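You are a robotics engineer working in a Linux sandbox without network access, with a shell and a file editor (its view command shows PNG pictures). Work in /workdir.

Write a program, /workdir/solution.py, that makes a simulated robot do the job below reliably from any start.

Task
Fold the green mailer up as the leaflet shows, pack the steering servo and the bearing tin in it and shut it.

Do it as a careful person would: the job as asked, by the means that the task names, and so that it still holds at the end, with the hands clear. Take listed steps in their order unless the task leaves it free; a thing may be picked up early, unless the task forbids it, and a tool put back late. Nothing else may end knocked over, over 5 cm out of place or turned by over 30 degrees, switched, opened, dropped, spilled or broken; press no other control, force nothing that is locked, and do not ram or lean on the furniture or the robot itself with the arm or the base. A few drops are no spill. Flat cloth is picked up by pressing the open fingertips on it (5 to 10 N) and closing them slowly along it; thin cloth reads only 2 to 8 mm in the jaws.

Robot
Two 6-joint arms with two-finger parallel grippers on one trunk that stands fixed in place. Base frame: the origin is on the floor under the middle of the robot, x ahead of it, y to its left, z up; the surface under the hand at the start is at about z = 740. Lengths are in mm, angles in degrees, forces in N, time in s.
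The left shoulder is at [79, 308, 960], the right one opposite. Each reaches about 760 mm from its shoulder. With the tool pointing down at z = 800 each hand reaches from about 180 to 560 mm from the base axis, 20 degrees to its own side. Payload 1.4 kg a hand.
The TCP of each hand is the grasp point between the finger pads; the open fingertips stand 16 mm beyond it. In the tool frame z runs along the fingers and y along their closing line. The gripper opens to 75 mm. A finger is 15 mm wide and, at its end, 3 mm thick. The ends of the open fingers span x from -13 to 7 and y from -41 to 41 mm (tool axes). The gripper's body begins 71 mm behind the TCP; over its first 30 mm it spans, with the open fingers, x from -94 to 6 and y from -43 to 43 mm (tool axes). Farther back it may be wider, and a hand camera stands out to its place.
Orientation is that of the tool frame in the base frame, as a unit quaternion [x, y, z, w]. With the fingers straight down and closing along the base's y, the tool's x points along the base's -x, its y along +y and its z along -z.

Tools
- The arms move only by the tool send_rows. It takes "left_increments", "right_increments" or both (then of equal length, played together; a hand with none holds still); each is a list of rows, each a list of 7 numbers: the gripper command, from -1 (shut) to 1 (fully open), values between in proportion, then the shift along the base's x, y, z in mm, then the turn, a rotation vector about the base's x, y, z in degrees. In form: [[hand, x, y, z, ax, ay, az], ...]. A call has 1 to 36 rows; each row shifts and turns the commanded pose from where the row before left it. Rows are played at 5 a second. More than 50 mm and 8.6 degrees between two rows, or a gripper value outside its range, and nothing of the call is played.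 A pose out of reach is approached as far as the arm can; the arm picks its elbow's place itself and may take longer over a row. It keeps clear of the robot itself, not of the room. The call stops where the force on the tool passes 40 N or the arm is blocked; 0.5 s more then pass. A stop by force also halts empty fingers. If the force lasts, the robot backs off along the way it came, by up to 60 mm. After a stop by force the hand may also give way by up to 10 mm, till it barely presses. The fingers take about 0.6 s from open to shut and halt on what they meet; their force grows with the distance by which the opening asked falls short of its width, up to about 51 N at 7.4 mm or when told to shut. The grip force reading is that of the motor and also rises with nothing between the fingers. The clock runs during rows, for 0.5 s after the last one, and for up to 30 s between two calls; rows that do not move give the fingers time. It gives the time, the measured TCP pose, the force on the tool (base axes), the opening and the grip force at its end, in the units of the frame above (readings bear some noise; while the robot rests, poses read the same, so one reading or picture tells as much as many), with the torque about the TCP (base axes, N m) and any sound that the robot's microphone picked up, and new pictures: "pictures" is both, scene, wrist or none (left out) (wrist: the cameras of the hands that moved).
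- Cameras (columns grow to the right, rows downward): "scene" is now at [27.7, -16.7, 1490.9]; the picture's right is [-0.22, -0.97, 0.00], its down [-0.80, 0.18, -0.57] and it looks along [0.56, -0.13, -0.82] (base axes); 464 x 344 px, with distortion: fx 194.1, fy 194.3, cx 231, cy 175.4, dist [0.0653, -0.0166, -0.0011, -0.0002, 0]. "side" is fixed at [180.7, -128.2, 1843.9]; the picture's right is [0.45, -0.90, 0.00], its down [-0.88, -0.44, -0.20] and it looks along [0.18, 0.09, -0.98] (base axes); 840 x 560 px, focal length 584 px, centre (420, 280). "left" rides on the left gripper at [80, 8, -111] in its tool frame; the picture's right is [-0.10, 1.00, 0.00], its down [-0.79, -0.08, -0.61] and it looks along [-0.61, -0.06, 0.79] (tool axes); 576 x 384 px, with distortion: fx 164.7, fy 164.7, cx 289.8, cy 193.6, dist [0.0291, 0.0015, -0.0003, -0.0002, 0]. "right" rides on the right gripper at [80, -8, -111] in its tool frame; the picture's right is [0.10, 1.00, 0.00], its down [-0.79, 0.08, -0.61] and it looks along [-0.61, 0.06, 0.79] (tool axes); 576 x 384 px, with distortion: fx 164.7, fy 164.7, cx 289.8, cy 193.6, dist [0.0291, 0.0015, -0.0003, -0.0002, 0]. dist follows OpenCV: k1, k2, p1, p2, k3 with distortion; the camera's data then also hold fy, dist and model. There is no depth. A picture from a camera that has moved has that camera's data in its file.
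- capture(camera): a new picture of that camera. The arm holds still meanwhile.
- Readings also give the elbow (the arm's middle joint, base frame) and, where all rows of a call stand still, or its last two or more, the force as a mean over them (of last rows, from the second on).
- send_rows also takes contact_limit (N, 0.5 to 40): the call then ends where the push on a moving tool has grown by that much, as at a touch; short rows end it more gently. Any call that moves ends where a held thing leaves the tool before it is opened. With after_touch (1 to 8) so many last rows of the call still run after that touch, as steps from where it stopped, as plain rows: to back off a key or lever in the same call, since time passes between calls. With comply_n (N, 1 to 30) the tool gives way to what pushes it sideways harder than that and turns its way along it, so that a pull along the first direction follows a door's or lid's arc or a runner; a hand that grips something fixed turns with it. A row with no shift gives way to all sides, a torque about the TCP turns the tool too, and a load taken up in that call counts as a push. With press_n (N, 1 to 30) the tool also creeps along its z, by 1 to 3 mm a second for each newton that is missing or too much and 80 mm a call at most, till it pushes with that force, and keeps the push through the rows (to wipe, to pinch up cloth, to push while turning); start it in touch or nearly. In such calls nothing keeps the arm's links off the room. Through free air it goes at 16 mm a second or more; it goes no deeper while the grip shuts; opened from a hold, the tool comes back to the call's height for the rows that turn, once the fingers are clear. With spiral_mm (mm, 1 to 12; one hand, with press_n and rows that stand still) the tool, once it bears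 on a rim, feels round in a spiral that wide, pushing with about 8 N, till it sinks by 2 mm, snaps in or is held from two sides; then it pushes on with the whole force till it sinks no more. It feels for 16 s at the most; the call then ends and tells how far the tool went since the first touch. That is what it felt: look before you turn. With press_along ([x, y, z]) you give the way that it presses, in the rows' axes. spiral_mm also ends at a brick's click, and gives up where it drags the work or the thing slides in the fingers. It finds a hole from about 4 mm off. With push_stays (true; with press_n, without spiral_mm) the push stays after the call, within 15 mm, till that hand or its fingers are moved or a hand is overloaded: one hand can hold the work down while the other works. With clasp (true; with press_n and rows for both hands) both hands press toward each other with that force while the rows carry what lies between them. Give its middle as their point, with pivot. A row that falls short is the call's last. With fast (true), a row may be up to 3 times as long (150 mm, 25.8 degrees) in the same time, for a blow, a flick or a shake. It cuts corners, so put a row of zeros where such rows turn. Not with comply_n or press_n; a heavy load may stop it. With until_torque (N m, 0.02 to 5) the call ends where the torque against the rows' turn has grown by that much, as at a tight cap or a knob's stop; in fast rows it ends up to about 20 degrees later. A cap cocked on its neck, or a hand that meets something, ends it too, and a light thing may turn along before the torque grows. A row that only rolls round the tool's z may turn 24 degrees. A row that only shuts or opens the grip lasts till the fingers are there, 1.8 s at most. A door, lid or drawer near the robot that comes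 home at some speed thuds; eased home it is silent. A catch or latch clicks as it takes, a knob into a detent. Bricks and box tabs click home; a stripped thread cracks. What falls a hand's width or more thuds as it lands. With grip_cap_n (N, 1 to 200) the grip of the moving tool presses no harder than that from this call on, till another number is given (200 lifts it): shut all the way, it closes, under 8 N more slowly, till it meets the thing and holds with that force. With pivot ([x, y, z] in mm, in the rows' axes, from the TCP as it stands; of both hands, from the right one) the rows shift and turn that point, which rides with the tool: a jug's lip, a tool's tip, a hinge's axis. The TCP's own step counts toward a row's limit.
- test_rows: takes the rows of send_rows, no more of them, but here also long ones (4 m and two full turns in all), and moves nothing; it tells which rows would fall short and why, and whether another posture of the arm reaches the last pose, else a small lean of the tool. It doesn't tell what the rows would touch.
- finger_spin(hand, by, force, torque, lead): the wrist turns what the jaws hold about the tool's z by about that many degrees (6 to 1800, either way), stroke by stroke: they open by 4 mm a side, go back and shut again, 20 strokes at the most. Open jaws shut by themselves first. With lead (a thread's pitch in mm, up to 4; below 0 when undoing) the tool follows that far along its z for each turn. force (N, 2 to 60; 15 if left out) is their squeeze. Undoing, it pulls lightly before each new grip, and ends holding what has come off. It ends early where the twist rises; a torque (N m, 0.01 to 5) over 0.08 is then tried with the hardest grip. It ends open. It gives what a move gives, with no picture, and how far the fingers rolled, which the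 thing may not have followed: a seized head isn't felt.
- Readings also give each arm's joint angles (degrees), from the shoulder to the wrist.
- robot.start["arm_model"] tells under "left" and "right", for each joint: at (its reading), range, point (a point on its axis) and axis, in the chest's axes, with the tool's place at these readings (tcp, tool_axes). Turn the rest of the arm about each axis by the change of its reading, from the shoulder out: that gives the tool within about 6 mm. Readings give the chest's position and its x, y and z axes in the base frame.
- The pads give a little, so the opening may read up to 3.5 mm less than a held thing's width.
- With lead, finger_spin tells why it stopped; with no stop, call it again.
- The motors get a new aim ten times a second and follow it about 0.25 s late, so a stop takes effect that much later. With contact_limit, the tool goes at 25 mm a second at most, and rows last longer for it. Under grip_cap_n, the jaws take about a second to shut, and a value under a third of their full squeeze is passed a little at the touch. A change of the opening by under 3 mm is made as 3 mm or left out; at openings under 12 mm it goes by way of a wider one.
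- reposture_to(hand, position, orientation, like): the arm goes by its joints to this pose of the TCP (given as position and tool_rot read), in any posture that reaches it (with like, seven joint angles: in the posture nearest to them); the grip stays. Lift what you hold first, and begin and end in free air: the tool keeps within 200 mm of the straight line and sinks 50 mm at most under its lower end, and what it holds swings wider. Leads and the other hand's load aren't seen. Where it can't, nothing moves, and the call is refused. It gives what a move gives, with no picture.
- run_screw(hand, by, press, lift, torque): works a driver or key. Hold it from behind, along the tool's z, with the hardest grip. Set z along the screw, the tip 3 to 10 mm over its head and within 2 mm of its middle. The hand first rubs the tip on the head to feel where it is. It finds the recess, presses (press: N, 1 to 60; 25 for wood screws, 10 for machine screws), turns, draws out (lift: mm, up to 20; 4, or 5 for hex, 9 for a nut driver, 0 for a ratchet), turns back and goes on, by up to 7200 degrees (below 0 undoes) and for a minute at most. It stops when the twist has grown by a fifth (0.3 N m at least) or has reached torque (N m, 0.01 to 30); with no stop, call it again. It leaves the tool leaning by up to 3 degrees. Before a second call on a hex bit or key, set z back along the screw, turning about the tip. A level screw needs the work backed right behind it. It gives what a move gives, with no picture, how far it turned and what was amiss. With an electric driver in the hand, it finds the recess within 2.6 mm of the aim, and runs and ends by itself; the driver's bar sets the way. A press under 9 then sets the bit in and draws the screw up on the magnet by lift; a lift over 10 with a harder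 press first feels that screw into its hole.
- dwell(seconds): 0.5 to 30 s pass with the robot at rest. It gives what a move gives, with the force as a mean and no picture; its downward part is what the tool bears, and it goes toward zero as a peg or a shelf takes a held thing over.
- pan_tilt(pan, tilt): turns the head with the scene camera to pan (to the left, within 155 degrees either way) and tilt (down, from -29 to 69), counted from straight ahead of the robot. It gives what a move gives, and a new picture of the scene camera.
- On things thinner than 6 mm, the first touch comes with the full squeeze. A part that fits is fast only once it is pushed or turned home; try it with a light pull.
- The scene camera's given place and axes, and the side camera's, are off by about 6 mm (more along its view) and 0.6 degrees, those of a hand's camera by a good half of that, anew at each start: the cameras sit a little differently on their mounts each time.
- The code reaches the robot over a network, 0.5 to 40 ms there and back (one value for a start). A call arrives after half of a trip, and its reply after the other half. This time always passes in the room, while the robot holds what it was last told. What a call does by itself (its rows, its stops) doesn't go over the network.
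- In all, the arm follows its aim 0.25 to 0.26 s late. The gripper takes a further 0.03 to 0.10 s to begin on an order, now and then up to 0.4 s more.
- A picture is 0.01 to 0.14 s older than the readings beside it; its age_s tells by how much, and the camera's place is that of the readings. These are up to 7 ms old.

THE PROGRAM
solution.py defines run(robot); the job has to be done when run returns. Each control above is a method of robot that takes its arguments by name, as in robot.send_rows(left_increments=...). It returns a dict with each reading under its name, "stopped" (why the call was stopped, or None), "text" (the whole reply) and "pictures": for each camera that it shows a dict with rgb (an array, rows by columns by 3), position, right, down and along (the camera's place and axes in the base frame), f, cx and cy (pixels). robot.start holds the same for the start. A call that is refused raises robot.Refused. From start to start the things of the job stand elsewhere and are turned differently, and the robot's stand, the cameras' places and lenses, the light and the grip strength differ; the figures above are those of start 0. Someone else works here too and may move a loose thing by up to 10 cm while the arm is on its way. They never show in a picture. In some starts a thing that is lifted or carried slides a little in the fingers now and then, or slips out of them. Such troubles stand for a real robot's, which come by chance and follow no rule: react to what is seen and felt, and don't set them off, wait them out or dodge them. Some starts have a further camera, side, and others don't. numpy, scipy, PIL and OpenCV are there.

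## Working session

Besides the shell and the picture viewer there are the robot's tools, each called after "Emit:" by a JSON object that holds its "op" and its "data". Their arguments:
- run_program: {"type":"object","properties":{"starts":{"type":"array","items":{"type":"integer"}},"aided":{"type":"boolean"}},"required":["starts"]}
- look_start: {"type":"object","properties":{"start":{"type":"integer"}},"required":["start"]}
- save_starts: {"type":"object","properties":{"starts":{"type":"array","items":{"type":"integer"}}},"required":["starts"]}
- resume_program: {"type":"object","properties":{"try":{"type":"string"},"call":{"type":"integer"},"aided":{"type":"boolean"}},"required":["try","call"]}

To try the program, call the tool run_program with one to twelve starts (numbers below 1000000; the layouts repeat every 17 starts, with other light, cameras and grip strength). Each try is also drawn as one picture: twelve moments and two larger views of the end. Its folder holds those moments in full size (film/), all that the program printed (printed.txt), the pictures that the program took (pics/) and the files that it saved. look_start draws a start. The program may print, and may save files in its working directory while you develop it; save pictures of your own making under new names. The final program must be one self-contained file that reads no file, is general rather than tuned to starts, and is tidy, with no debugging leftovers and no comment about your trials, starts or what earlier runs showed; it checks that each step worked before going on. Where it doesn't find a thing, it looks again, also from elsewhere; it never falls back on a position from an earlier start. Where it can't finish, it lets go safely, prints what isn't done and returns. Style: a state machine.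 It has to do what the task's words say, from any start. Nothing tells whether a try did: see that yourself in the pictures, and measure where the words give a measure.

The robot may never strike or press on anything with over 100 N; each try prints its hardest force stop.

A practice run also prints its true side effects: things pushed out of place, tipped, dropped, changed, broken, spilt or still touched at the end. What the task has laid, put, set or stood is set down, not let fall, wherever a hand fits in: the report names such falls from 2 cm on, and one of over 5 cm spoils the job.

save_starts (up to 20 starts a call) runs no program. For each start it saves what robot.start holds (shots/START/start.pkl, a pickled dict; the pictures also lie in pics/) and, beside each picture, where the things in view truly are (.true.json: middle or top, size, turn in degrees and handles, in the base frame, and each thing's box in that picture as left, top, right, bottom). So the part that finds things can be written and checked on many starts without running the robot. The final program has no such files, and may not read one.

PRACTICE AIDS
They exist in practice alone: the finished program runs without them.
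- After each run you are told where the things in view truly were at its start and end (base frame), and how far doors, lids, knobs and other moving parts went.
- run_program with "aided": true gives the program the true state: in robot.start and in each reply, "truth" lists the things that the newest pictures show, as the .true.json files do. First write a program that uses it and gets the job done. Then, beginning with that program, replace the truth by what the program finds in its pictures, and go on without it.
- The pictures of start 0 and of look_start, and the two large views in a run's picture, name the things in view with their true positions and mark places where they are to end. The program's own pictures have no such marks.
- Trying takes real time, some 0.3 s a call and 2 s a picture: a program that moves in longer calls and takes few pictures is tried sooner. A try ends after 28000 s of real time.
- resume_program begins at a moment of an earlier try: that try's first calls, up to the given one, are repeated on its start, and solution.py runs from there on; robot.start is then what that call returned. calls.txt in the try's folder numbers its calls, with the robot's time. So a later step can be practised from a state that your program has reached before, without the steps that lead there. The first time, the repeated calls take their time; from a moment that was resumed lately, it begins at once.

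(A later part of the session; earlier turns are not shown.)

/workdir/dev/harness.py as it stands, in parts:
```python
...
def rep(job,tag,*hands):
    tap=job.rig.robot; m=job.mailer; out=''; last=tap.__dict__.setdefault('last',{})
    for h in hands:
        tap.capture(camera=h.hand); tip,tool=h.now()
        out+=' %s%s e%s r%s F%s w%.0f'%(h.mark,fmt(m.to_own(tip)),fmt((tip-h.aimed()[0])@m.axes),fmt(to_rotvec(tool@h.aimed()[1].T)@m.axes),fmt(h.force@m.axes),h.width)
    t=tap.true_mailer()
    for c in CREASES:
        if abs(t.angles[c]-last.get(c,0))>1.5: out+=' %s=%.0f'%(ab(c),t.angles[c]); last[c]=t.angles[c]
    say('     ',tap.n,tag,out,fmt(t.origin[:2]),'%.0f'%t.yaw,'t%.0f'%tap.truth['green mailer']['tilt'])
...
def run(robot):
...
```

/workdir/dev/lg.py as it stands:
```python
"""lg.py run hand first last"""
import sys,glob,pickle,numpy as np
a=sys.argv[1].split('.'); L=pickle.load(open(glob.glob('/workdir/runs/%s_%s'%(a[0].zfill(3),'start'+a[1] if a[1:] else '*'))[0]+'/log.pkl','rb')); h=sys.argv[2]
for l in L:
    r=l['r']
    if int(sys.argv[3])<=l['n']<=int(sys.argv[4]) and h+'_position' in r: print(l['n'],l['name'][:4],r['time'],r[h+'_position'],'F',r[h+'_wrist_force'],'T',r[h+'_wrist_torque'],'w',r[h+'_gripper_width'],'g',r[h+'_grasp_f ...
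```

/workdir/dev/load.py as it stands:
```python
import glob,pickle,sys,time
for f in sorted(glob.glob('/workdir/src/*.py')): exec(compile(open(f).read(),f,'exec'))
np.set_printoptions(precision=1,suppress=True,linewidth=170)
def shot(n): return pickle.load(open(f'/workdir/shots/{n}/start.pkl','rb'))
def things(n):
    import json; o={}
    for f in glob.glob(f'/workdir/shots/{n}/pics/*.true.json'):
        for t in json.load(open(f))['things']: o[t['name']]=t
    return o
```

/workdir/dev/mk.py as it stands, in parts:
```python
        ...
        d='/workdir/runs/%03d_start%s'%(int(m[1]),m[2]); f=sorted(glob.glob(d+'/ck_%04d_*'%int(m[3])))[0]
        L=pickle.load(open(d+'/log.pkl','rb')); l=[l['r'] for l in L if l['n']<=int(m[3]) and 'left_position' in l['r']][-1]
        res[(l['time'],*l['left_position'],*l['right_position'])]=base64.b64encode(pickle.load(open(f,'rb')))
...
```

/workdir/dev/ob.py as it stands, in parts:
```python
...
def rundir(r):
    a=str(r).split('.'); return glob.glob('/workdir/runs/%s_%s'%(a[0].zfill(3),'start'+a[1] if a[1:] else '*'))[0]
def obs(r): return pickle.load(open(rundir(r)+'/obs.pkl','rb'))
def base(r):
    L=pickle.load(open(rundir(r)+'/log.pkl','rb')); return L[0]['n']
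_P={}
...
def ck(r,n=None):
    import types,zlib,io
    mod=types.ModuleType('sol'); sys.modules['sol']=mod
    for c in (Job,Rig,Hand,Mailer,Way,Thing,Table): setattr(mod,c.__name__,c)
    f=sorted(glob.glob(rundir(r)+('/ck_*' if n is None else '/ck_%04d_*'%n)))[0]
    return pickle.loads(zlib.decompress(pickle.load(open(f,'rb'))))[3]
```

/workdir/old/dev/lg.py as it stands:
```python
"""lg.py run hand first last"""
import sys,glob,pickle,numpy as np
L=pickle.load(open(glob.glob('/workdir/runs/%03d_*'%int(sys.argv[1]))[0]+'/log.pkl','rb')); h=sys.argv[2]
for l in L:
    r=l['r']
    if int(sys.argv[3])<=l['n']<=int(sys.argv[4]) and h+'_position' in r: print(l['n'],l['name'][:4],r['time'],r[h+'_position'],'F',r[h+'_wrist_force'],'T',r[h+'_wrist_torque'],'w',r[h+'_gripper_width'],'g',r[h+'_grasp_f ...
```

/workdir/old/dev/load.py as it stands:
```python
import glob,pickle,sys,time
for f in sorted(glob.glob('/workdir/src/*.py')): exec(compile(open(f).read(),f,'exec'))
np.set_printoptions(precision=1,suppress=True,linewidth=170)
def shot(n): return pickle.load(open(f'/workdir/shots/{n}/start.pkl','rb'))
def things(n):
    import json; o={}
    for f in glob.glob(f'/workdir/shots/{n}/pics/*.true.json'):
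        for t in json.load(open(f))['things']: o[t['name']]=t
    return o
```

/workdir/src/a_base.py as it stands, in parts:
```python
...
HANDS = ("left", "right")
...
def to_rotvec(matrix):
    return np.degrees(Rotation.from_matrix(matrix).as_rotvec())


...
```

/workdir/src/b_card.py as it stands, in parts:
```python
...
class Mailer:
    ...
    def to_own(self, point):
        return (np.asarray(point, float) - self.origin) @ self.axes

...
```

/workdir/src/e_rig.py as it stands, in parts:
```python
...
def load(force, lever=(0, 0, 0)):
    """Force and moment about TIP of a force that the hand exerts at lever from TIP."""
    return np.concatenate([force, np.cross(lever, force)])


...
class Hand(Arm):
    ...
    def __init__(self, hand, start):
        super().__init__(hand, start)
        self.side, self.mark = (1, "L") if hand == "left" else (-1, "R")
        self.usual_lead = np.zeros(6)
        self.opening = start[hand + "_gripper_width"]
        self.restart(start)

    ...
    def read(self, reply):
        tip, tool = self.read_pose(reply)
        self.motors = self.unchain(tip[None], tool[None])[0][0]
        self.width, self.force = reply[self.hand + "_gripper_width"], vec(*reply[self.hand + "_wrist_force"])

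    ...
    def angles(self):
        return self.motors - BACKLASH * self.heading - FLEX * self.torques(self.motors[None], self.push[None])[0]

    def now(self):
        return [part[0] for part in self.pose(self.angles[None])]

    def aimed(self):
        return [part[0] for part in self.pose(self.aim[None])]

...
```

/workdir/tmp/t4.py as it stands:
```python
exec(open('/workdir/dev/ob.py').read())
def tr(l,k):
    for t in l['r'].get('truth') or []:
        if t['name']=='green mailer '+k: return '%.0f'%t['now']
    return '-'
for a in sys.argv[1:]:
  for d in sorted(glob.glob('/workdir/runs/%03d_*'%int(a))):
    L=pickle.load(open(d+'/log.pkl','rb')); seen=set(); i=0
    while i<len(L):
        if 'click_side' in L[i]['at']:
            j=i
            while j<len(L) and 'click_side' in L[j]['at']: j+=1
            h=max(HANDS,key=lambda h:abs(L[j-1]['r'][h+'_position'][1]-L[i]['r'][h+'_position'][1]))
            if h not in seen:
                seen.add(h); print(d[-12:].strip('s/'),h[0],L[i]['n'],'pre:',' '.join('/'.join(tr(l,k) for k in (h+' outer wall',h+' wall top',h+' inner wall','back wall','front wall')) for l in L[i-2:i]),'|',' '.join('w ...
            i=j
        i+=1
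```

```bash
cd /workdir && python3 dev/sum.py 70; python3 tmp/t4.py 70
```

```text
start1 0:learn T190-660 46:clearS 62:slide 74:spin 92:spin 110:spin 132:cfront 
   !!143 crack_front: stopped in row 14 (left hand):  40 N (the readings are from after th
   143:recover 150:ffront 170:ffront 190:cback 208:raise_back 229:shift [e(20,-98) TILT29] 
   !!247 inspect: the mailer doesn't look as expected
   247:recover [e(0,-2) TILT29] 
   !!254 inspect: the mailer doesn't look as expected
   254:recover [e(0,-2) TILT29] 
   !!261 inspect: the mailer doesn't look as expected
   261:recover [e(0,-2) TILT29] 
   !!268 inspect: the mailer doesn't look as expected
   268:recover [e(0,-2) TILT29] 
   !!275 inspect: the mailer doesn't look as expected
   275:recover [e(0,-2) TILT29] 
   !!282 inspect: the mailer doesn't look as expected
   282:recover [e(0,-2) TILT29] 
   !!289 inspect: the mailer doesn't look as expected
   289:recover [e(0,-2) TILT29] 
   !!296 inspect: the mailer doesn't look as expected
   296:recover [e(0,-2) TILT29] 
   !!303 inspect: the mailer doesn't look as expected
   303:recover [e(0,-2) TILT29] 
   !!310 inspect: the mailer doesn't look as expected
   310:recover [e(0,-2) TILT29] 
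   !!317 inspect: the mailer doesn't look as expected
   317:recover [e(0,-2) TILT29] 
   !!324 inspect: the mailer doesn't look as expected
   324:recover [e(0,-2) TILT29] 
   !!331 inspect: the mailer doesn't look as expected
   331:recover [e(0,-2) TILT29] 
   !!338 inspect: the mailer doesn't look as expected
   338:recover [e(0,-2) TILT29] 
   !!345 inspect: the mailer doesn't look as expected
   345:recover [e(0,-2) TILT29] 
   !!352 inspect: the mailer doesn't look as expected
   352:recover [e(0,-2) TILT29] 
   !!359 inspect: the mailer doesn't look as expected
   359:recover [e(0,-2) TILT29] 
   !!366 inspect: the mailer doesn't look as expected
   366:recover [e(0,-2) TILT29] 
   !!373 inspect: the mailer doesn't look as expected
   373:recover [e(0,-2) TILT29] 
   !!380 inspect: the mailer doesn't look as expected
   380:recover [e(0,-2) TILT29] 
   !!387 inspect: the mailer doesn't look as expected
   387:recover [e(0,-2) TILT29] 
   !!394 inspect: the mailer doesn't look as expected
   394:recover [e(0,-2) TILT29] 
   !!401 inspect: the mailer doesn't look as expected
   401:recover [e(0,-2) TILT29] 
   !!408 inspect: the mailer doesn't look as expected
   408:recover [e(0,-2) TILT29] 
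   !!415 inspect: the mailer doesn't look as expected
   415:recover 
   !!417 Gave up at the step recover. Not done: folding the box, packing the steering serv
   417:END ('give_up', 'recover')
start2 0:learn [s 600 0.49] T205-720 36:clearS 53:clearB 69:slide 80:slide 93:spin 114:spin 132:spin 155:cfront 167:ffront 186:cback 201:raise_back 222:shift 236:fback [lid=12(-11) e(-1,-2)] 251:shift 264:fearsR 292:fearsL 319:sideR 
   !!340 make_side: the right hand can't reach [ 495. -189.  851.]
   340:recover 347:sideR 378:sideL 413:fwingR 433:fwingL 450:packS 474:packB 493:ctuck 510:shut [tL=95(-14) iL=85(+14) e(-0,-1)] 538:shift [tL=94(-13) iL=86(+14) e(-0,-1)] 555:fwingL 
   !!557 fold_wing: the mailer has moved
   557:recover [tL=94(-13) iL=86(+13) e(-1,0)] 564:shift [tL=94(-13) iL=86(+13) e(-1,-2)] 576:packS [s 130 -0.00] 
   !!584 pack: the steering servo isn't where it was seen
   584:recover [tL=94(-13) iL=86(+13) e(-0,-2)] [b 75 0.01] 591:shift [tL=94(-13) iL=86(+13) e(-2,-2)] 605:seekS [tL=94(-13) iL=86(+13) e(-1,-1)] 611:seekB [b 600 0.49] [tL=94(-13) iL=86(+13) e(-1,-1)] 617:packB [b 130 0.33] 
   !!625 pack: the bearing tin isn't where it was seen
   625:recover [tL=94(-13) iL=86(+13) e(-1,-1)] 632:seekB [b 600 0.48] [tL=94(-13) iL=86(+13) e(-1,-1)] 638:packB [b 130 0.27] 
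   !!646 pack: the bearing tin isn't where it was seen
   646:recover [tL=94(-13) iL=86(+13) e(-1,-1)] 653:seekB [b 600 0.47] [tL=94(-13) iL=86(+13) e(-1,-1)] 659:packB [b 130 0.29] 
   !!663 pack: the bearing tin isn't where it was seen
   663:recover [tL=94(-13) iL=86(+13) e(-1,-1)] 670:seekB [b 600 0.48] [tL=94(-13) iL=86(+13) e(-1,-1)] 676:packB 
   !!678 Gave up at the step pack. Not done: packing the bearing tin, shutting the lid.
   678:END ('give_up', 'pack')
start4 0:learn T255-750 44:clearS 60:clearB [b 130 0.19] 
   !!66 clear: the bearing tin isn't where it was seen
   66:recover 73:seekB 79:clearB 94:slide 107:spin 130:slide 144:cfront 160:spin 181:ffront 200:cback 219:raise_back 242:shift 258:fback [lid=16(-11) e(-1,-0)] 274:shift 288:fearsR 314:fearsL 336:sideR 376:sideL 414:fwingR 431:fwingL 450:packS 473:packB 
   !!484 pack: the bearing tin isn't in the jaws
   484:recover 491:seekB 497:packB 521:ctuck 537:shut [tL=92(-11) iL=87(+12) e(-2,-0)] [b 75 0.16] 569:shift [tL=92(-11) iL=87(+12) e(-1,-1)] 582:fwingL 
   !!584 fold_wing: the mailer has moved
   584:recover [tL=92(-11) iL=87(+12) e(-2,0)] 591:shift [tL=92(-11) iL=87(+12) e(-2,-0)] 604:fwingL 
   !!606 fold_wing: the mailer has moved
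   606:recover [tL=92(-11) iL=87(+12) e(-3,1)] 613:shift [tL=92(-11) iL=87(+12) e(-2,-0)] 625:fwingL 
   !!627 fold_wing: the mailer has moved
   627:recover [tL=92(-11) iL=87(+12) e(-2,0)] 634:shift [tL=92(-11) iL=87(+12) e(-1,-2)] 647:fwingL 
   !!649 Gave up at the step fold_wing. Not done: packing the steering servo, packing the 
   649:END ('give_up', 'fold_wing')
start8 0:learn T195-680 36:clearS 56:slide 69:slide 82:spin 102:spin 123:slide 135:cfront 151:ffront 175:cback 195:raise_back 215:shift 233:fback [lid=14(-11) e(2,2)] 252:shift 264:fearsR [feR=85(-64) e(3,1)] 289:fearsR 305:fearsL 336:sideR 378:sideL 418:fwingR 439:fwingL 456:packS 488:packB 511:ctuck 527:shut [tL=95(-14) iL=85(+14) e(3,1)] 564:shift [tL=95(-14) iL=85(+14) e(2,1)] 578:fwingL 
   !!580 fold_wing: the mailer has moved
   580:recover [tL=95(-14) iL=85(+14) e(3,2)] 587:shift [tL=94(-14) iL=85(+14) e(2,1)] 600:packS [s 130 0.00] 
   !!606 pack: the steering servo isn't where it was seen
   606:recover [tL=94(-14) iL=85(+14) e(1,0)] 613:shift [tL=94(-13) iL=85(+14) e(2,1)] 626:fwingL 
   !!628 fold_wing: the mailer has moved
   628:recover [tL=94(-13) iL=85(+14) e(2,2)] 635:shift [tL=94(-13) iL=85(+14) e(2,1)] 648:seekS [s 600 0.54] [tL=94(-13) iL=85(+14) e(2,1)] 654:shut [tL=95(-14) iL=85(+14) e(3,1)] 685:shift [tL=95(-14) iL=85(+14) e(2,0)] 702:shut [tL=95(-14) iL=84(+14) e(3,1)] 733:shift [tL=95(-14) iL=84(+14) e(3,1)] 750:shut [tL=95(-14) iL=84(+15) e(3,1)] 781:shift [tL=95(-14) iL=84(+14) e(3,1)] [b 75 0.03] 795:seekB [b 600 0.39] [b 250 0.29] [b 250 0.23] [b 250 0.14] [b 250 0.34] [b 250 0.34] [b 250 0.23] 
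   !!811 seek: the bearing tin isn't in sight
   811:recover [tL=95(-14) iL=84(+14) e(2,1)] 818:seekB [b 600 0.39] [b 250 0.17] [b 250 0.22] [b 250 0.27] [b 250 0.31] [b 250 0.35] [b 250 0.17] 
   !!834 seek: the bearing tin isn't in sight
   834:recover [tL=95(-14) iL=84(+14) e(2,1)] 841:seekB [b 600 0.41] [b 250 0.30] [b 250 0.23] [b 250 0.42] [b 250 0.32] [b 250 0.34] [b 250 0.19] 
   !!857 seek: the bearing tin isn't in sight
   857:recover [tL=95(-14) iL=84(+14) e(3,1)] 864:seekB [b 600 0.40] [b 250 0.29] [b 250 0.22] [b 250 0.27] [b 250 0.33] [b 250 0.35] [b 250 0.22] 
   !!880 seek: the bearing tin isn't in sight
   880:recover [tL=95(-14) iL=84(+14) e(2,1)] 887:seekB [b 600 0.40] [b 250 0.29] [b 250 0.23] [b 250 0.26] [b 250 0.31] [b 250 0.33] [b 250 0.18] 
   !!903 seek: the bearing tin isn't in sight
   903:recover [tL=95(-14) iL=84(+14) e(2,1)] 910:seekB [b 600 0.38] [b 250 0.28] [b 250 0.15] [b 250 0.26] [b 250 0.32] [b 250 0.34] [b 250 0.18] 
   !!926 seek: the bearing tin isn't in sight
   926:recover [tL=95(-14) iL=84(+14) e(2,1)] 933:seekB [b 600 0.40] [b 250 0.27] [b 250 0.23] [b 250 0.13] [b 250 0.30] [b 250 0.34] [b 250 0.19] 
   !!949 seek: the bearing tin isn't in sight
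   949:recover [tL=95(-14) iL=84(+14) e(2,1)] 956:seekB [b 600 0.40] [b 250 0.26] [b 250 0.23] [b 250 0.27] [b 250 0.32] [b 250 0.34] [b 250 0.21] 
   !!972 seek: the bearing tin isn't in sight
   972:recover [tL=95(-14) iL=84(+14) e(2,1)] 979:seekB 
   !!981 Gave up at the step seek. Not done: packing the bearing tin, shutting the lid.
   981:END ('give_up', 'seek')
start9 0:learn T245-755 44:clearS 60:clearB 79:slide 90:spin 107:slide 118:spin 137:spin 158:cfront 
   !!168 crack_front: stopped in row 14 (left hand):  40 N (the readings are from after th
   168:recover 175:ffront 193:cback 212:raise_back 236:shift 253:fback [lid=17(-11) e(-1,1)] 268:shift 281:fearsR 310:fearsL 337:sideR 378:sideL 414:fwingR 432:fwingL 449:packS 473:packB 492:ctuck 508:shut 539:END done
start11 0:learn T205-725 36:clearS 52:clearB 67:slide 78:spin 96:spin 118:slide 129:cfront 145:ffront 164:cback 
   !!178 crack_back: the right hand can't reach [345.   0. 837.]
   178:recover 185:cback 
   !!197 crack_back: the right hand can't reach [346.   0. 837.]
   197:recover 204:cback 
   !!217 crack_back: the right hand can't reach [346.   0. 837.]
   217:recover 224:cback 
   !!237 crack_back: the right hand can't reach [346.   0. 837.]
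   237:recover 244:cback 
   !!246 Gave up at the step crack_back. Not done: folding the box, packing the steering s
   246:END ('give_up', 'crack_back')
start12 0:learn T305-775 44:clearS 62:clearB 77:slide 89:spin 108:slide 119:spin 138:spin 161:cfront 177:ffront 198:cback 214:raise_back 237:shift [front=76(+8) e(14,-226) TILT30] 
   !!251 inspect: the mailer doesn't look as expected
   251:recover [front=76(+8) e(4,-4) TILT30] 
   !!258 inspect: the mailer doesn't look as expected
   258:recover [front=76(+8) e(4,-4) TILT30] 
   !!265 inspect: the mailer doesn't look as expected
   265:recover [front=76(+8) e(4,-4) TILT30] 
   !!272 inspect: the mailer doesn't look as expected
   272:recover [front=76(+8) e(4,-4) TILT30] 
   !!279 inspect: the mailer doesn't look as expected
   279:recover [front=76(+8) e(2,-4) TILT30] 
   !!286 inspect: the mailer doesn't look as expected
   286:recover [front=76(+8) e(4,-4) TILT30] 
   !!293 inspect: the mailer doesn't look as expected
   293:recover [front=76(+8) e(4,-4) TILT30] 
   !!300 inspect: the mailer doesn't look as expected
   300:recover [front=76(+8) e(4,-4) TILT30] 
   !!307 inspect: the mailer doesn't look as expected
   307:recover [front=76(+8) e(4,-4) TILT30] 
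   !!314 inspect: the mailer doesn't look as expected
   314:recover [front=76(+8) e(4,-4) TILT30] 
   !!321 inspect: the mailer doesn't look as expected
   321:recover [front=76(+8) e(4,-4) TILT30] 
   !!328 inspect: the mailer doesn't look as expected
   328:recover [front=76(+8) e(2,-4) TILT30] 
   !!335 inspect: the mailer doesn't look as expected
   335:recover [front=76(+8) e(2,-4) TILT30] 
   !!342 inspect: the mailer doesn't look as expected
   342:recover [front=76(+8) e(4,-4) TILT30] 
   !!349 inspect: the mailer doesn't look as expected
   349:recover [front=76(+8) e(2,-4) TILT30] 
   !!356 inspect: the mailer doesn't look as expected
   356:recover [front=76(+8) e(4,-4) TILT30] 
   !!363 inspect: the mailer doesn't look as expected
   363:recover [front=76(+8) e(4,-4) TILT30] 
   !!370 inspect: the mailer doesn't look as expected
   370:recover [front=76(+8) e(4,-4) TILT30] 
   !!377 inspect: the mailer doesn't look as expected
   377:recover [front=76(+8) e(4,-4) TILT30] 
   !!384 inspect: the mailer doesn't look as expected
   384:recover [front=76(+8) e(4,-4) TILT30] 
   !!391 inspect: the mailer doesn't look as expected
   391:recover [front=76(+8) e(4,-4) TILT30] 
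   !!398 inspect: the mailer doesn't look as expected
   398:recover [front=76(+8) e(4,-4) TILT30] 
   !!405 inspect: the mailer doesn't look as expected
   405:recover [front=76(+8) e(4,-4) TILT30] 
   !!412 inspect: the mailer doesn't look as expected
   412:recover [front=76(+8) e(4,-4) TILT30] 
   !!419 inspect: the mailer doesn't look as expected
   419:recover [front=76(+8) e(4,-4) TILT30] 
   !!426 inspect: the mailer doesn't look as expected
   426:recover 
   !!428 Gave up at the step recover. Not done: folding the box, packing the steering serv
   428:END ('give_up', 'recover')
start13 0:learn T185-620 46:clearS 62:clearB 80:slide 91:slide 102:spin 120:spin 142:slide 153:slide 164:spin 184:cfront 200:ffront 219:cback 236:raise_back 259:shift 276:fback [lid=16(-11) e(-0,-0)] 291:shift 304:fearsR 327:fearsL 350:sideR 387:sideL 422:fwingR 439:fwingL 457:packS 481:packB [s 75 0.51] [b 75 0.46] 505:ctuck [s 75 0.54] [b 75 0.49] 522:shut [tL=94(-12) iL=86(+13) e(1,0)] 556:shift 
   !!558 shift: the mailer has moved
   558:recover [tuck=62(-12) tL=95(-14) iL=86(+14) wL=86(-8) e(1,-0)] 565:shift 
   !!567 shift: the mailer has moved
   567:recover [tL=94(-13) iL=86(+13) e(1,0)] 574:shift 
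   !!576 shift: the mailer has moved
   576:recover [tL=94(-12) iL=86(+13) e(1,-1)] 583:shift 
   !!585 shift: the mailer has moved
   585:recover [tL=94(-12) iL=86(+13) e(1,-1)] 592:shift 
   !!594 shift: the mailer has moved
   594:recover [tL=93(-12) iL=86(+13) e(2,-1)] 601:shift 
   !!601 shift: the left hand can't reach [469. -20. 853.]
   601:recover [tL=93(-12) iL=86(+13) e(2,-1)] 608:shift 
   !!608 shift: the left hand can't reach [469. -21. 853.]
   608:recover [tL=93(-12) iL=86(+13) e(2,-1)] 615:shift 
   !!615 shift: the left hand can't reach [469. -21. 853.]
   615:recover [tL=93(-12) iL=86(+13) e(1,-1)] 622:shift 
   !!624 Gave up at the step shift. Not done: packing the steering servo, packing the bear
   624:END ('give_up', 'shift')
070_start13 r 379 pre: 90/85/27/83/85 90/91/55/84/84 | w8,69/111/84 w9,82/98/88**
070_start13 l 414 pre: 90/99/15/-/88 90/99/48/88/88 | w8,70/110/- w9,85/95/89**
070_start2 r 367 pre: 90/76/38/82/85 90/88/60/84/85 | w9,69/111/84 w9,69/111/84 w15,69/103/84 w9,70/110/84 w9,81/99/87**
070_start2 l 405 pre: 90/99/14/-/88 90/99/46/88/88 | w8,70/110/- w9,84/97/89**
070_start4 r 365 pre: 90/83/30/83/85 90/90/58/84/85 | w9,68/112/84 w9,69/111/84 w15,70/103/84 w9,70/110/84 w9,81/100/87**
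070_start4 l 406 pre: 89/98/16/-/88 89/98/48/88/88 | w8,71/109/- w9,84/96/89**
070_start8 r 370 pre: 90/86/28/83/85 90/91/56/84/85 | w8,68/112/84 w10,84/97/87**
070_start8 l 410 pre: 90/99/14/-/88 90/99/48/88/88 | w8,70/110/- w9,83/97/89**
070_start9 r 370 pre: 90/85/27/83/84 90/89/56/84/84 | w8,69/111/84 w9,84/96/87**
070_start9 l 406 pre: 89/99/18/-/88 89/98/50/88/88 | w8,70/110/- w9,85/96/89**
```

```bash
cd /workdir && grep -A4 -E "^(190|208|229) " runs/070_start1/log.txt | cut -c1-200 | head -12; grep -A3 -E "^(214|237) " runs/070_start12/log.txt | cut -c1-200| head -9; python3 dev/lg.py 70.1 left 229 244 | cut -c1-150; python3 dev/lg.py 70.12 left 237 248 | cut -c1-150; for s in 2 4 8 9 13; do grep -A2 -E "^[0-9]+ (crack_tuck|shut)" runs/070_start$s/log.txt | grep -v spot | head -5 | cut -c1-200; done
```

```text
190 crack_back
208 raise_back
     (348,11) -5 e(-2,-0) 0.4  back=13(+0)
     (349,11) -5 e(-1,-0) 0.6  front=83(+3) back=31(-2)
229 shift 
     (355,0) -90 e(20,-98) 47.3 TILT29
  !! 247 inspect: the mailer doesn't look as expected
247 recover
     (335,96) -141 e(0,-2) -3.9 TILT29
214 raise_back
     (376,9) -5 e(-1,0) 0.1  front=82(+2) back=15(+0)
     (376,9) -5 e(-1,1) 0.0  back=32(-1)
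237 shift 
     (370,0) -90 e(14,-226) 23.0 TILT30 front=76(+8)
  !! 251 inspect: the mailer doesn't look as expected
251 recover
230 send 466.3 [342.8, -46.6, 854.7] F [0.7, 0.1, 1.4] T [0.01, 0.09, -0.05] w 29.5 g 0.1 {} 
232 send 468.1 [352.1, -47.2, 831.4] F [0.5, -0.3, 2.0] T [0.01, 0.02, -0.01] w 29.5 g 0.1 {} 
233 send 468.9 [352.3, -47.3, 831.2] F [-0.8, 0.0, 2.0] T [0.01, 0.04, 0.02] w 29.5 g 0.1 {} 
234 send 469.8 [354.6, -46.6, 830.0] F [0.7, -0.2, 2.0] T [0.05, 0.06, 0.01] w 29.5 g 0.2 {} 
235 send 470.8 [355.3, -47.2, 831.5] F [-2.4, 1.2, -1.8] T [0.03, 0.02, 0.04] w 29.5 g 0.0 {} 
236 send 471.7 [357.5, -49.2, 833.1] F [-0.8, -0.2, -0.7] T [-0.01, 0.12, 0.03] w 29.5 g 0.2 {} 
237 send 472.7 [357.7, -49.3, 833.3] F [-1.3, 1.3, -1.6] T [0.0, 0.05, 0.01] w 29.5 g 0.0 {} 
238 send 476.2 [361.3, -49.0, 800.6] F [-2.0, 2.6, 2.0] T [0.01, -0.04, 0.03] w 2.9 g 24.5 {} 
239 send 482.0 [293.9, -21.7, 796.0] F [2.3, -3.3, -0.8] T [0.08, -0.08, 0.09] w 2.9 g 24.2 {} 
240 send 482.8 [293.6, -21.9, 796.0] F [2.2, -3.3, -1.2] T [0.08, -0.05, 0.11] w 2.9 g 23.5 {} 
241 send 483.7 [293.8, -18.6, 797.5] F [-2.8, 3.1, -0.4] T [0.04, -0.05, 0.09] w 2.9 g 24.5 {} 
242 send 484.7 [298.2, -20.9, 802.8] F [-3.5, 4.8, -0.7] T [-0.09, 0.0, 0.03] w 2.9 g 24.1 {} 
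243 send 486.8 [305.6, -23.0, 848.5] F [-0.7, 0.2, -1.1] T [-0.07, -0.04, 0.02] w 18.4 g 0.1 {} 
244 send 492.4 [339.9, 238.1, 885.6] F [4.6, 0.5, 0.4] T [0.06, 0.08, -0.03] w 18.4 g 0.0 {} 
238 send 447.2 [375.6, -39.3, 855.2] F [1.6, -1.9, 1.8] T [0.0, 0.06, -0.03] w 30.1 g 0.1 {} 
240 send 449.1 [385.4, -36.7, 832.6] F [-0.4, -0.3, 1.7] T [0.0, 0.07, 0.04] w 30.1 g 0.1 {} 
241 send 449.8 [385.5, -36.4, 831.7] F [-2.1, 0.6, 1.8] T [-0.01, 0.06, 0.03] w 30.1 g 0.0 {} 
242 send 450.8 [380.0, -36.3, 827.8] F [0.7, -1.1, 0.6] T [0.01, 0.06, 0.02] w 30.1 g 0.2 {} 
243 send 451.7 [381.8, -39.9, 830.5] F [-4.3, 4.7, -0.5] T [-0.04, 0.03, 0.03] w 30.1 g 0.1 {} 
244 send 455.5 [391.7, -37.1, 799.9] F [0.4, -0.7, 1.5] T [0.01, 0.08, 0.05] w 2.9 g 27.5 {} 
245 send 461.2 [316.5, -8.5, 797.5] F [3.2, -3.6, -0.3] T [-0.02, -0.06, 0.07] w 2.9 g 27.5 {} 
246 send 462.0 [316.2, -8.6, 797.7] F [3.4, -3.7, -1.2] T [0.0, -0.01, 0.08] w 2.9 g 27.1 {} 
247 send 464.2 [318.8, -0.7, 835.9] F [-1.3, 0.9, -1.2] T [-0.01, -0.05, 0.06] w 17.6 g 0.0 {} 
248 send 470.0 [342.2, 240.1, 880.2] F [3.1, 0.7, -0.1] T [0.08, 0.06, -0.03] w 17.6 g 0.1 {} 
493 crack_tuck
     (398,-9) -94 e(-1,-1) -0.4  tuck=37(+2)
--
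510 shut
    523 shut>lower_lid>go_ in row 4 (left hand): the held thing left the tool; the commanded pose i
521 crack_tuck
     (397,-0) -89 e(-2,-1) -0.2  tuck=36(+2)
--
537 shut
     (400,24) -57 e(-2,-0) -0.1  back=91(-2) tuck=75(-2) tL=92(-11) iL=87(+12) wL=60(+6)
511 crack_tuck
     (391,-4) -90 e(3,1) -1.0  tuck=35(+1)
--
527 shut
    547 shut>lower_lid>go_ in row 1 (left hand): the held thing left the tool; the commanded pose i
492 crack_tuck
     (391,-0) -89 e(-1,0) -0.6  tuck=35(+2)
--
508 shut
     (394,3) -94 e(-1,1) -1.0  back=91(-2) lid=91(-3) tuck=88(+2) wR=89(-3) wL=89(-4)
505 crack_tuck
     (400,-0) -91 e(1,-1) 0.4  tuck=35(+2)
--
522 shut
     (420,73) -75 e(1,0) 0.9  back=91(-2) lid=29(+3) tuck=50(-2) tL=94(-12) iL=86(+13) wL=83(-5)
```

```bash
cd /workdir && export OMP_NUM_THREADS=1 && cat > tmp/t5.py <<'E'
"""t5.py run.start first last : hand tips in the mailer frame, error against aim"""
exec(open('/workdir/dev/ob.py').read())
r=sys.argv[1]; a,b=int(sys.argv[2]),int(sys.argv[3]); job=ck(r,a); m=job.mailer
L={l['n']:l for l in pickle.load(open(rundir(r)+'/log.pkl','rb'))}; C={}
for o in obs(r):
    if o[0]=='cmd': C[o[1],o[2]]=o
fmt=lambda v:'('+','.join('%.0f'%x for x in v)+')'
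print(r,fmt(m.origin),round(m.yaw),{k:round(v) for k,v in m.angles.items() if k in('back','lid','tuck','wingL','wingR')})
for n in range(a+1,b+1):
    l=L[n]
    if 'left_position' not in l['r'] or (sys.argv[4:] and not any(k in l['at'] for k in sys.argv[4:])): continue
    out=''
    for h in job.hands:
        if (n,h.hand) in C:
            _,_,_,h.aim,c,h.heading,h.push,*_=C[n,h.hand]; h.read(l['r']); tip,tool=h.now()
            out+=' %s%s e%s r%s F%s w%.0f'%(h.mark,fmt(m.to_own(tip)),fmt((tip-h.aimed()[0])@m.axes),fmt(to_rotvec(tool@h.aimed()[1].T)@m.axes),fmt(h.force@m.axes),h.width)
    print(n,l['at'].replace('>go_','').split('>')[-1][:9],out,(l['r'].get('stopped') or '')[8:50],l['r'].get('heard',''))
E
python3 tmp/t5.py 70.4 537 565 | tail -22;python3 tmp/t5.py 70.13 522 552 | tail -21; python3 tmp/t5.py 70.9 508 534 | tail -21
```

```text
544 fork_tuck  R(41,2,185) e(-1,-1,2) r(0,0,0) F(0,4,3) w23  
545 fork_tuck  R(41,-2,175) e(-1,-1,5) r(1,0,0) F(-0,2,3) w23  
546 fork_tuck  R(41,1,167) e(-1,1,8) r(2,1,0) F(0,1,4) w23  
547 fork_tuck  R(40,7,160) e(-2,6,11) r(3,1,0) F(2,-0,7) w23  
548 fork_tuck  R(40,11,154) e(-2,6,14) r(3,1,0) F(2,-2,7) w23  
549 approach  L(-111,37,184) e(4,-3,0) r(0,0,-0) F(-1,-5,-0) w63  
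550 lower_lid  L(-44,27,145) e(1,-2,6) r(-1,-0,1) F(-2,1,3) w63  
551 settle  L(-44,27,145) e(1,-2,5) r(-1,-0,1) F(-1,0,4) w63  
552 settle  L(-44,28,142) e(1,-1,2) r(-0,-0,0) F(-0,-1,4) w63  
553 settle  L(-44,29,135) e(1,0,-5) r(0,-0,-0) F(1,0,3) w63  
554 settle  L(-46,30,136) e(-1,1,-4) r(0,0,-0) F(1,-1,-1) w62  
555 settle  L(-46,30,137) e(-1,0,-3) r(-0,0,0) F(-0,-0,-2) w63  
556 lower_lid  L(-46,30,138) e(-1,1,-2) r(-0,0,0) F(1,1,1) w52  
557 lower_lid  R(155,-6,172) e(3,15,2) r(3,-1,-1) F(-1,-2,-0) w23  
558 lower_lid  L(-47,7,131) e(-2,4,7) r(1,-0,0) F(-2,3,6) w52  
559 lower_lid  L(-36,-5,123) e(9,12,26) r(5,-3,-1) F(-3,-1,10) w51  
560 lower_lid  L(-27,-8,117) e(18,14,39) r(8,-5,-2) F(-2,-1,11) w51  
561 press_lid  R(37,-16,90) e(2,-12,-3) r(-3,-1,-0) F(1,-1,5) w0  
562 press_lid  L(-165,-18,108) e(-2,8,5) r(2,0,1) F(0,-1,-2) w58  
563 press_lid  R(56,-38,34) e(21,-26,-34) r(-5,-6,-2) F(0,-0,1) w0  
564 wait   
565 lift_off  R(100,-5,129) e(-1,7,1) r(2,-0,-1) F(-0,-0,-1) w0  
532 fork_tuck  R(43,2,172) e(1,2,1) r(0,0,-0) F(-0,3,3) w23  
533 fork_tuck  R(39,1,168) e(-3,1,8) r(1,1,1) F(0,2,4) w23  
534 fork_tuck  R(49,-5,133) e(7,-7,-17) r(-3,-2,-1) F(1,0,2) w23  
535 fork_tuck  R(55,-2,114) e(13,-8,-27) r(-5,-3,-2) F(1,1,4) w23  
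536 approach  L(-114,39,183) e(1,-2,-1) r(0,0,-1) F(0,-6,-0) w62  
537 lower_lid  L(-46,32,146) e(-1,2,6) r(0,-0,-0) F(-2,4,2) w63  
538 settle  L(-46,32,146) e(-1,2,6) r(0,-0,-0) F(-1,4,2) w62  
539 settle  L(-45,33,143) e(-0,3,3) r(1,-1,-0) F(-2,5,3) w63  
540 settle  L(-45,33,143) e(0,3,3) r(1,-1,-0) F(-2,1,4) w63  
541 settle  L(-45,32,143) e(0,3,3) r(1,-0,-0) F(-2,1,6) w63  
542 settle  L(-44,32,143) e(1,2,3) r(1,-0,-0) F(-3,1,5) w63  
543 lower_lid  L(-44,34,138) e(1,4,-2) r(2,0,-0) F(-2,1,7) w52  
544 lower_lid  R(153,-1,176) e(1,18,5) r(4,-0,-1) F(-0,-3,-1) w23  
545 lower_lid  L(-38,9,134) e(7,6,10) r(2,-1,-1) F(2,3,6) w52  
546 lower_lid  L(-31,-17,122) e(14,-0,25) r(2,-4,-3) F(-1,-2,9) w52  
547 lower_lid  L(-28,-20,112) e(17,3,34) r(2,-6,-3) F(-7,-5,22) w52  
548 press_lid  R(52,40,133) e(17,44,40) r(8,2,-4) F(15,-2,20) w0  
549 press_lid  L(-166,-13,106) e(-3,14,3) r(3,1,1) F(1,0,-2) w57  
550 press_lid  R(55,-31,35) e(20,-19,-33) r(-5,-5,-1) F(1,-1,1) w0  
551 wait   
552 lift_off  R(99,-3,129) e(-1,8,1) r(1,0,-1) F(-0,-2,-2) w0  
514 fork_tuck  R(42,2,185) e(-0,-1,2) r(0,0,0) F(1,4,4) w23  
515 fork_tuck  R(42,-2,175) e(-0,-1,5) r(0,1,0) F(-1,3,4) w23  
516 fork_tuck  R(42,1,168) e(0,2,9) r(1,1,1) F(-0,2,4) w23  
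517 fork_tuck  R(42,5,158) e(-0,4,9) r(1,1,0) F(2,-1,8) w23  
518 fork_tuck  R(42,9,151) e(-0,4,11) r(2,1,0) F(1,-0,7) w24  
519 approach  L(-117,36,185) e(-2,-3,2) r(2,-1,1) F(-1,-5,-1) w62  
520 lower_lid  L(-47,26,142) e(-2,-2,2) r(1,-1,1) F(-1,0,3) w62  
521 settle  L(-47,26,140) e(-3,-2,1) r(1,-0,1) F(-1,-1,2) w62  
522 settle  L(-47,26,135) e(-2,-3,-4) r(-1,0,0) F(-1,-5,-0) w62  
523 settle  L(-46,28,139) e(-1,-1,-0) r(-0,0,-0) F(-2,-6,-0) w62  
524 lower_lid  L(-46,31,139) e(-1,2,-1) r(1,0,-0) F(-1,-4,4) w38  
525 lower_lid  R(154,-7,174) e(2,14,5) r(3,-0,-1) F(-1,-3,-1) w23  
526 lower_lid  L(-47,4,124) e(-2,1,-0) r(1,-0,1) F(-0,4,3) w38  
527 lower_lid  L(-43,-15,105) e(2,2,8) r(2,-1,-0) F(-1,-1,6) w42  
528 lower_lid  L(-40,-22,83) e(5,0,5) r(3,-2,-1) F(-1,1,3) w40  
529 press_lid  R(36,-2,97) e(1,2,4) r(1,1,0) F(0,1,4) w0  
530 press_lid  L(-166,-9,113) e(-3,17,10) r(5,-1,2) F(0,0,-2) w56  
531 press_lid  R(37,-14,65) e(2,-2,-3) r(-0,-0,-0) F(1,-0,10) w0  
532 wait   
533 lift_off  R(102,-6,128) e(1,6,1) r(1,0,-1) F(-0,-0,-2) w0  
534 withdraw  L(-234,-18,130) e(-3,0,0) r(-0,1,-0) F(0,-5,-1) w56 R(232,77,131) e(1,-1,1) r(-0,0,-0) F(-0,-6,-0) w0  
```

```bash
cd /workdir && export OMP_NUM_THREADS=1 && sed -n '/^537 /,/^613 /p' runs/070_start4/log.txt | cut -c1-170; sed -n '/^522 /,/^574 /p' runs/070_start13/log.txt | cut -c1-170; cat dev/reobs.py; python3 dev/reobs.py 70.4 584 581
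```

```text
537 shut
     (400,24) -57 e(-2,-0) -0.1  back=91(-2) tuck=75(-2) tL=92(-11) iL=87(+12) wL=60(+6)
    spot 567 steer 75 0.66 (409,51) e(9,2) 4
    spot 567 beari 75 0.16 None 
569 shift 
     (398,-1) -90 e(-1,-1) -0.4  tuck=68(-2) tL=92(-11) iL=87(+12)
    spot 580 steer 75 0.80 (421,18) e(9,-2) -3
582 fold_wing left
  !! 584 fold_wing: the mailer has moved
584 recover
     (404,94) -97 e(-2,0) 0.1  lid=9(+2) tuck=75(-1) tL=92(-11) iL=87(+12)
    spot 589 steer 75 0.81 (427,109) e(6,-3) 0
591 shift 
     (396,-0) -90 e(-2,-0) -0.2  lid=6(+3) tuck=68(-1) tL=92(-11) iL=87(+12)
604 fold_wing left
  !! 606 fold_wing: the mailer has moved
606 recover
     (401,94) -98 e(-3,1) 0.1  lid=10(+2) tuck=75(-1) tL=92(-11) iL=87(+12)
    spot 611 steer 75 0.80 (428,107) e(10,-0) -4
613 shift 
522 shut
     (420,73) -75 e(1,0) 0.9  back=91(-2) lid=29(+3) tuck=50(-2) tL=94(-12) iL=86(+13) wL=83(-5)
556 shift 
  !! 558 shift: the mailer has moved
558 recover
     (460,-23) -69 e(1,-0) 0.0  lid=38(-5) tuck=62(-12) tL=95(-14) iL=86(+14) wL=86(-8)
565 shift 
  !! 567 shift: the mailer has moved
567 recover
     (453,81) -86 e(1,0) 0.3  lid=31(+3) tuck=51(-1) tL=94(-13) iL=86(+13)
574 shift 
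"""reobs.py run [n..]: replays observe/confirm calls"""
exec(open('/workdir/dev/ob.py').read())
r=sys.argv[1]; O=obs(r); want=list(map(int,sys.argv[2:])); ims=[]
def ab(c): return c.replace('front_ear','fe').replace('back_ear','be').replace('outer','o').replace('inner','i').replace('wing','w').replace('top','t')
for o in O:
    if want and o[1] not in want: continue
    if o[0]=='confirm':
        v=view(r,o[1],O); m=Mailer(*o[2]); f=search_place(m,[v]); print(o[1],'confirm',f.origin-m.origin,'%.1f gain %.0f of %.0f'%(f.yaw-m.yaw,agreement(f,[v])-agreement(m,[v]),agreement(m,[v]))); ims.append(draw(v,m,f,s=1))
    if o[0]=='observe':
        vs=[view(r,n,O) for n in range(o[1]-o[2]+1,o[1]+1)]; t0=time.process_time(); f=recognise([Mailer(*g) for g in o[3]],vs,*o[6]); dt=time.process_time()-t0
        t=truth_of(o[4],o[5]) if 'green mailer' in o[4] else Mailer(*o[3][0])
        print(o[1],'observe %.1fs share %.3f'%(dt,share_seen(f,vs)),f.origin-t.origin,'%.1f'%wrap(f.yaw-t.yaw),'score-truth %.0f'%(agreement(f,vs)-agreement(t,vs)),' '.join('%s=%.0f(%+.0f)'%(ab(c),t.angles[c],f.angles[c]-t.angles[c]) for c in CREASES if abs(f.angles[c]-t.angles[c])>3))
        ims+=[draw(v,f,s=1.24 if v.cam=='scene' else 1) for v in vs]
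if want: sheet(ims,3)
584 confirm [ 0. 94.  0.] -1.6 gain 52979 of -39129
```

View /workdir/tmp/a.png

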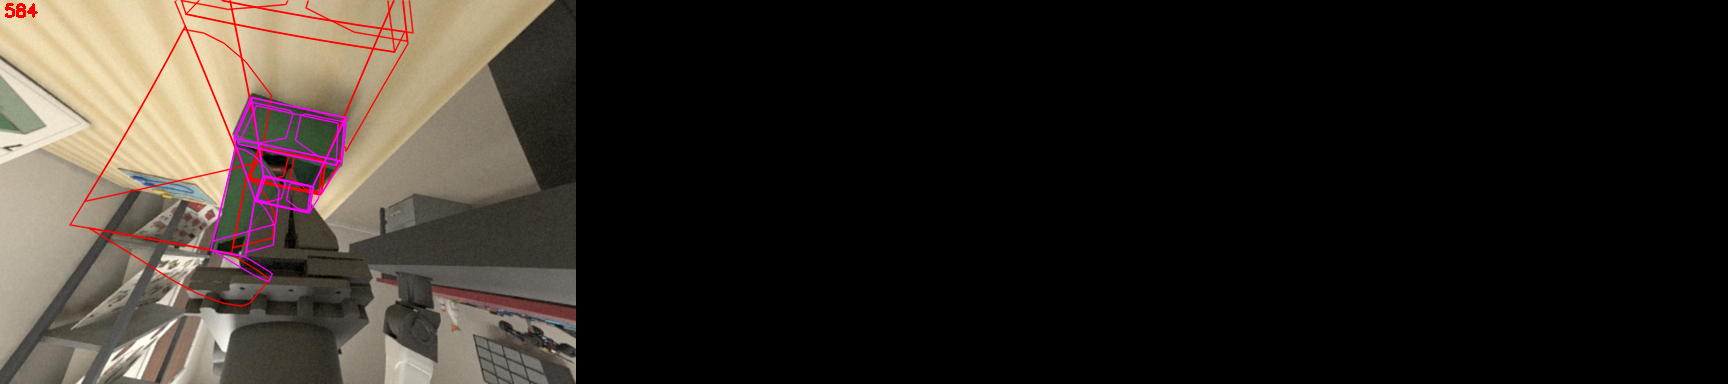

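```bash
cd /workdir && export OMP_NUM_THREADS=1
python3 - <<'E'
exec(open('/workdir/dev/ob.py').read())
for d in sorted(glob.glob('/workdir/runs/06[25]_*')+glob.glob('/workdir/runs/070_*')):
    L=pickle.load(open(d+'/log.pkl','rb')); I=[i for i,l in enumerate(L) if l['at'].replace('>go_','').endswith('crack_front')]
    if not I: continue
    out=''
    h=min(HANDS,key=lambda h:L[I[1]]['r'][h+'_position'][2])
    for i in I[:3]:
        r=L[i]['r']; out+=' F%s w%.0f g%.0f'%(np.round(r[h+'_wrist_force']).astype(int),r[h+'_gripper_width'],r[h+'_grasp_force'])+('!' if r['stopped'] else '')
    fr=[t['now'] for l in L[I[2]:I[2]+14] for t in l['r'].get('truth') or [] if t['name']=='green mailer front wall']
    print(d[-11:],h[0],out,'front',fr[-1:] )
E
```

```text
/062_start0 r  F[-5 -5  9] w70 g0 F[ 1  9 20] w62 g4 F[ 2 -1  3] w55 g6! front [10.9]
/062_start3 l  F[ 1 -2 10] w70 g0 F[ 2 -9 20] w65 g3 F[ 3 -5 19] w57 g0 front [14.5]
/062_start5 r  F[-1 -2  9] w70 g0 F[ 1  8 20] w63 g5 F[ 0  8 15] w45 g0 front [11.9]
/065_start1 l  F[-1  0  8] w70 g0 F[ 1 -7 20] w62 g7 F[ 3 -6 17] w53 g0 front [13.1]
065_start10 l  F[-2  4  9] w70 g0 F[ 1 -6 20] w62 g4 F[ 0 -6 20] w55 g17 front [14.4]
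065_start14 r  F[ 0 -1  9] w70 g0 F[-1  7 22] w65 g3 F[ 0  3 19] w44 g0 front [15.5]
065_start16 r  F[-3 -4  6] w70 g0 F[ 2  6 18] w58 g2 F[ 0  4 17] w47 g0 front [9.7]
/065_start4 r  F[ 2  2 11] w70 g0 F[ 0  6 22] w63 g5 F[ 0  7 20] w55 g12 front [14.4]
/065_start6 l  F[ 0  0 10] w70 g0 F[-1 -5 20] w65 g4 F[ 0 -6 21] w58 g6 front [14.4]
/065_start7 l  F[-1  1  8] w70 g0 F[ 2 -8 20] w59 g2 F[ 0 -7 20] w55 g11 front [13.8]
/070_start1 l  F[2 1 9] w70 g0 F[ 2 -8 19] w62 g4 F[ 0 -1  3] w55 g5! front [13.9]
070_start11 l  F[ 0 -1  8] w70 g0 F[ 1 -9 19] w57 g2 F[ 1 -8 18] w55 g10 front [12.9]
070_start12 l  F[0 2 8] w70 g1 F[-2 -3 20] w62 g6 F[ 0 -6 19] w56 g7 front [14.2]
070_start13 l  F[ 1 -2  9] w70 g0 F[-1 -6 22] w59 g1 F[ 0 -6 21] w55 g12 front [14.1]
/070_start2 r  F[2 1 9] w70 g0 F[ 1  7 22] w64 g6 F[-1  5 19] w54 g0 front [14.9]
/070_start4 r  F[2 0 9] w70 g0 F[ 1  6 20] w62 g4 F[ 0  5 18] w46 g0 front [11.0]
/070_start8 r  F[1 0 8] w70 g0 F[ 1  6 19] w62 g4 F[ 1  5 18] w44 g0 front [14.0]
/070_start9 l  F[-1  2 10] w70 g0 F[ 0 -5 21] w62 g3 F[0 1 3] w55 g6! front [13.8]
```

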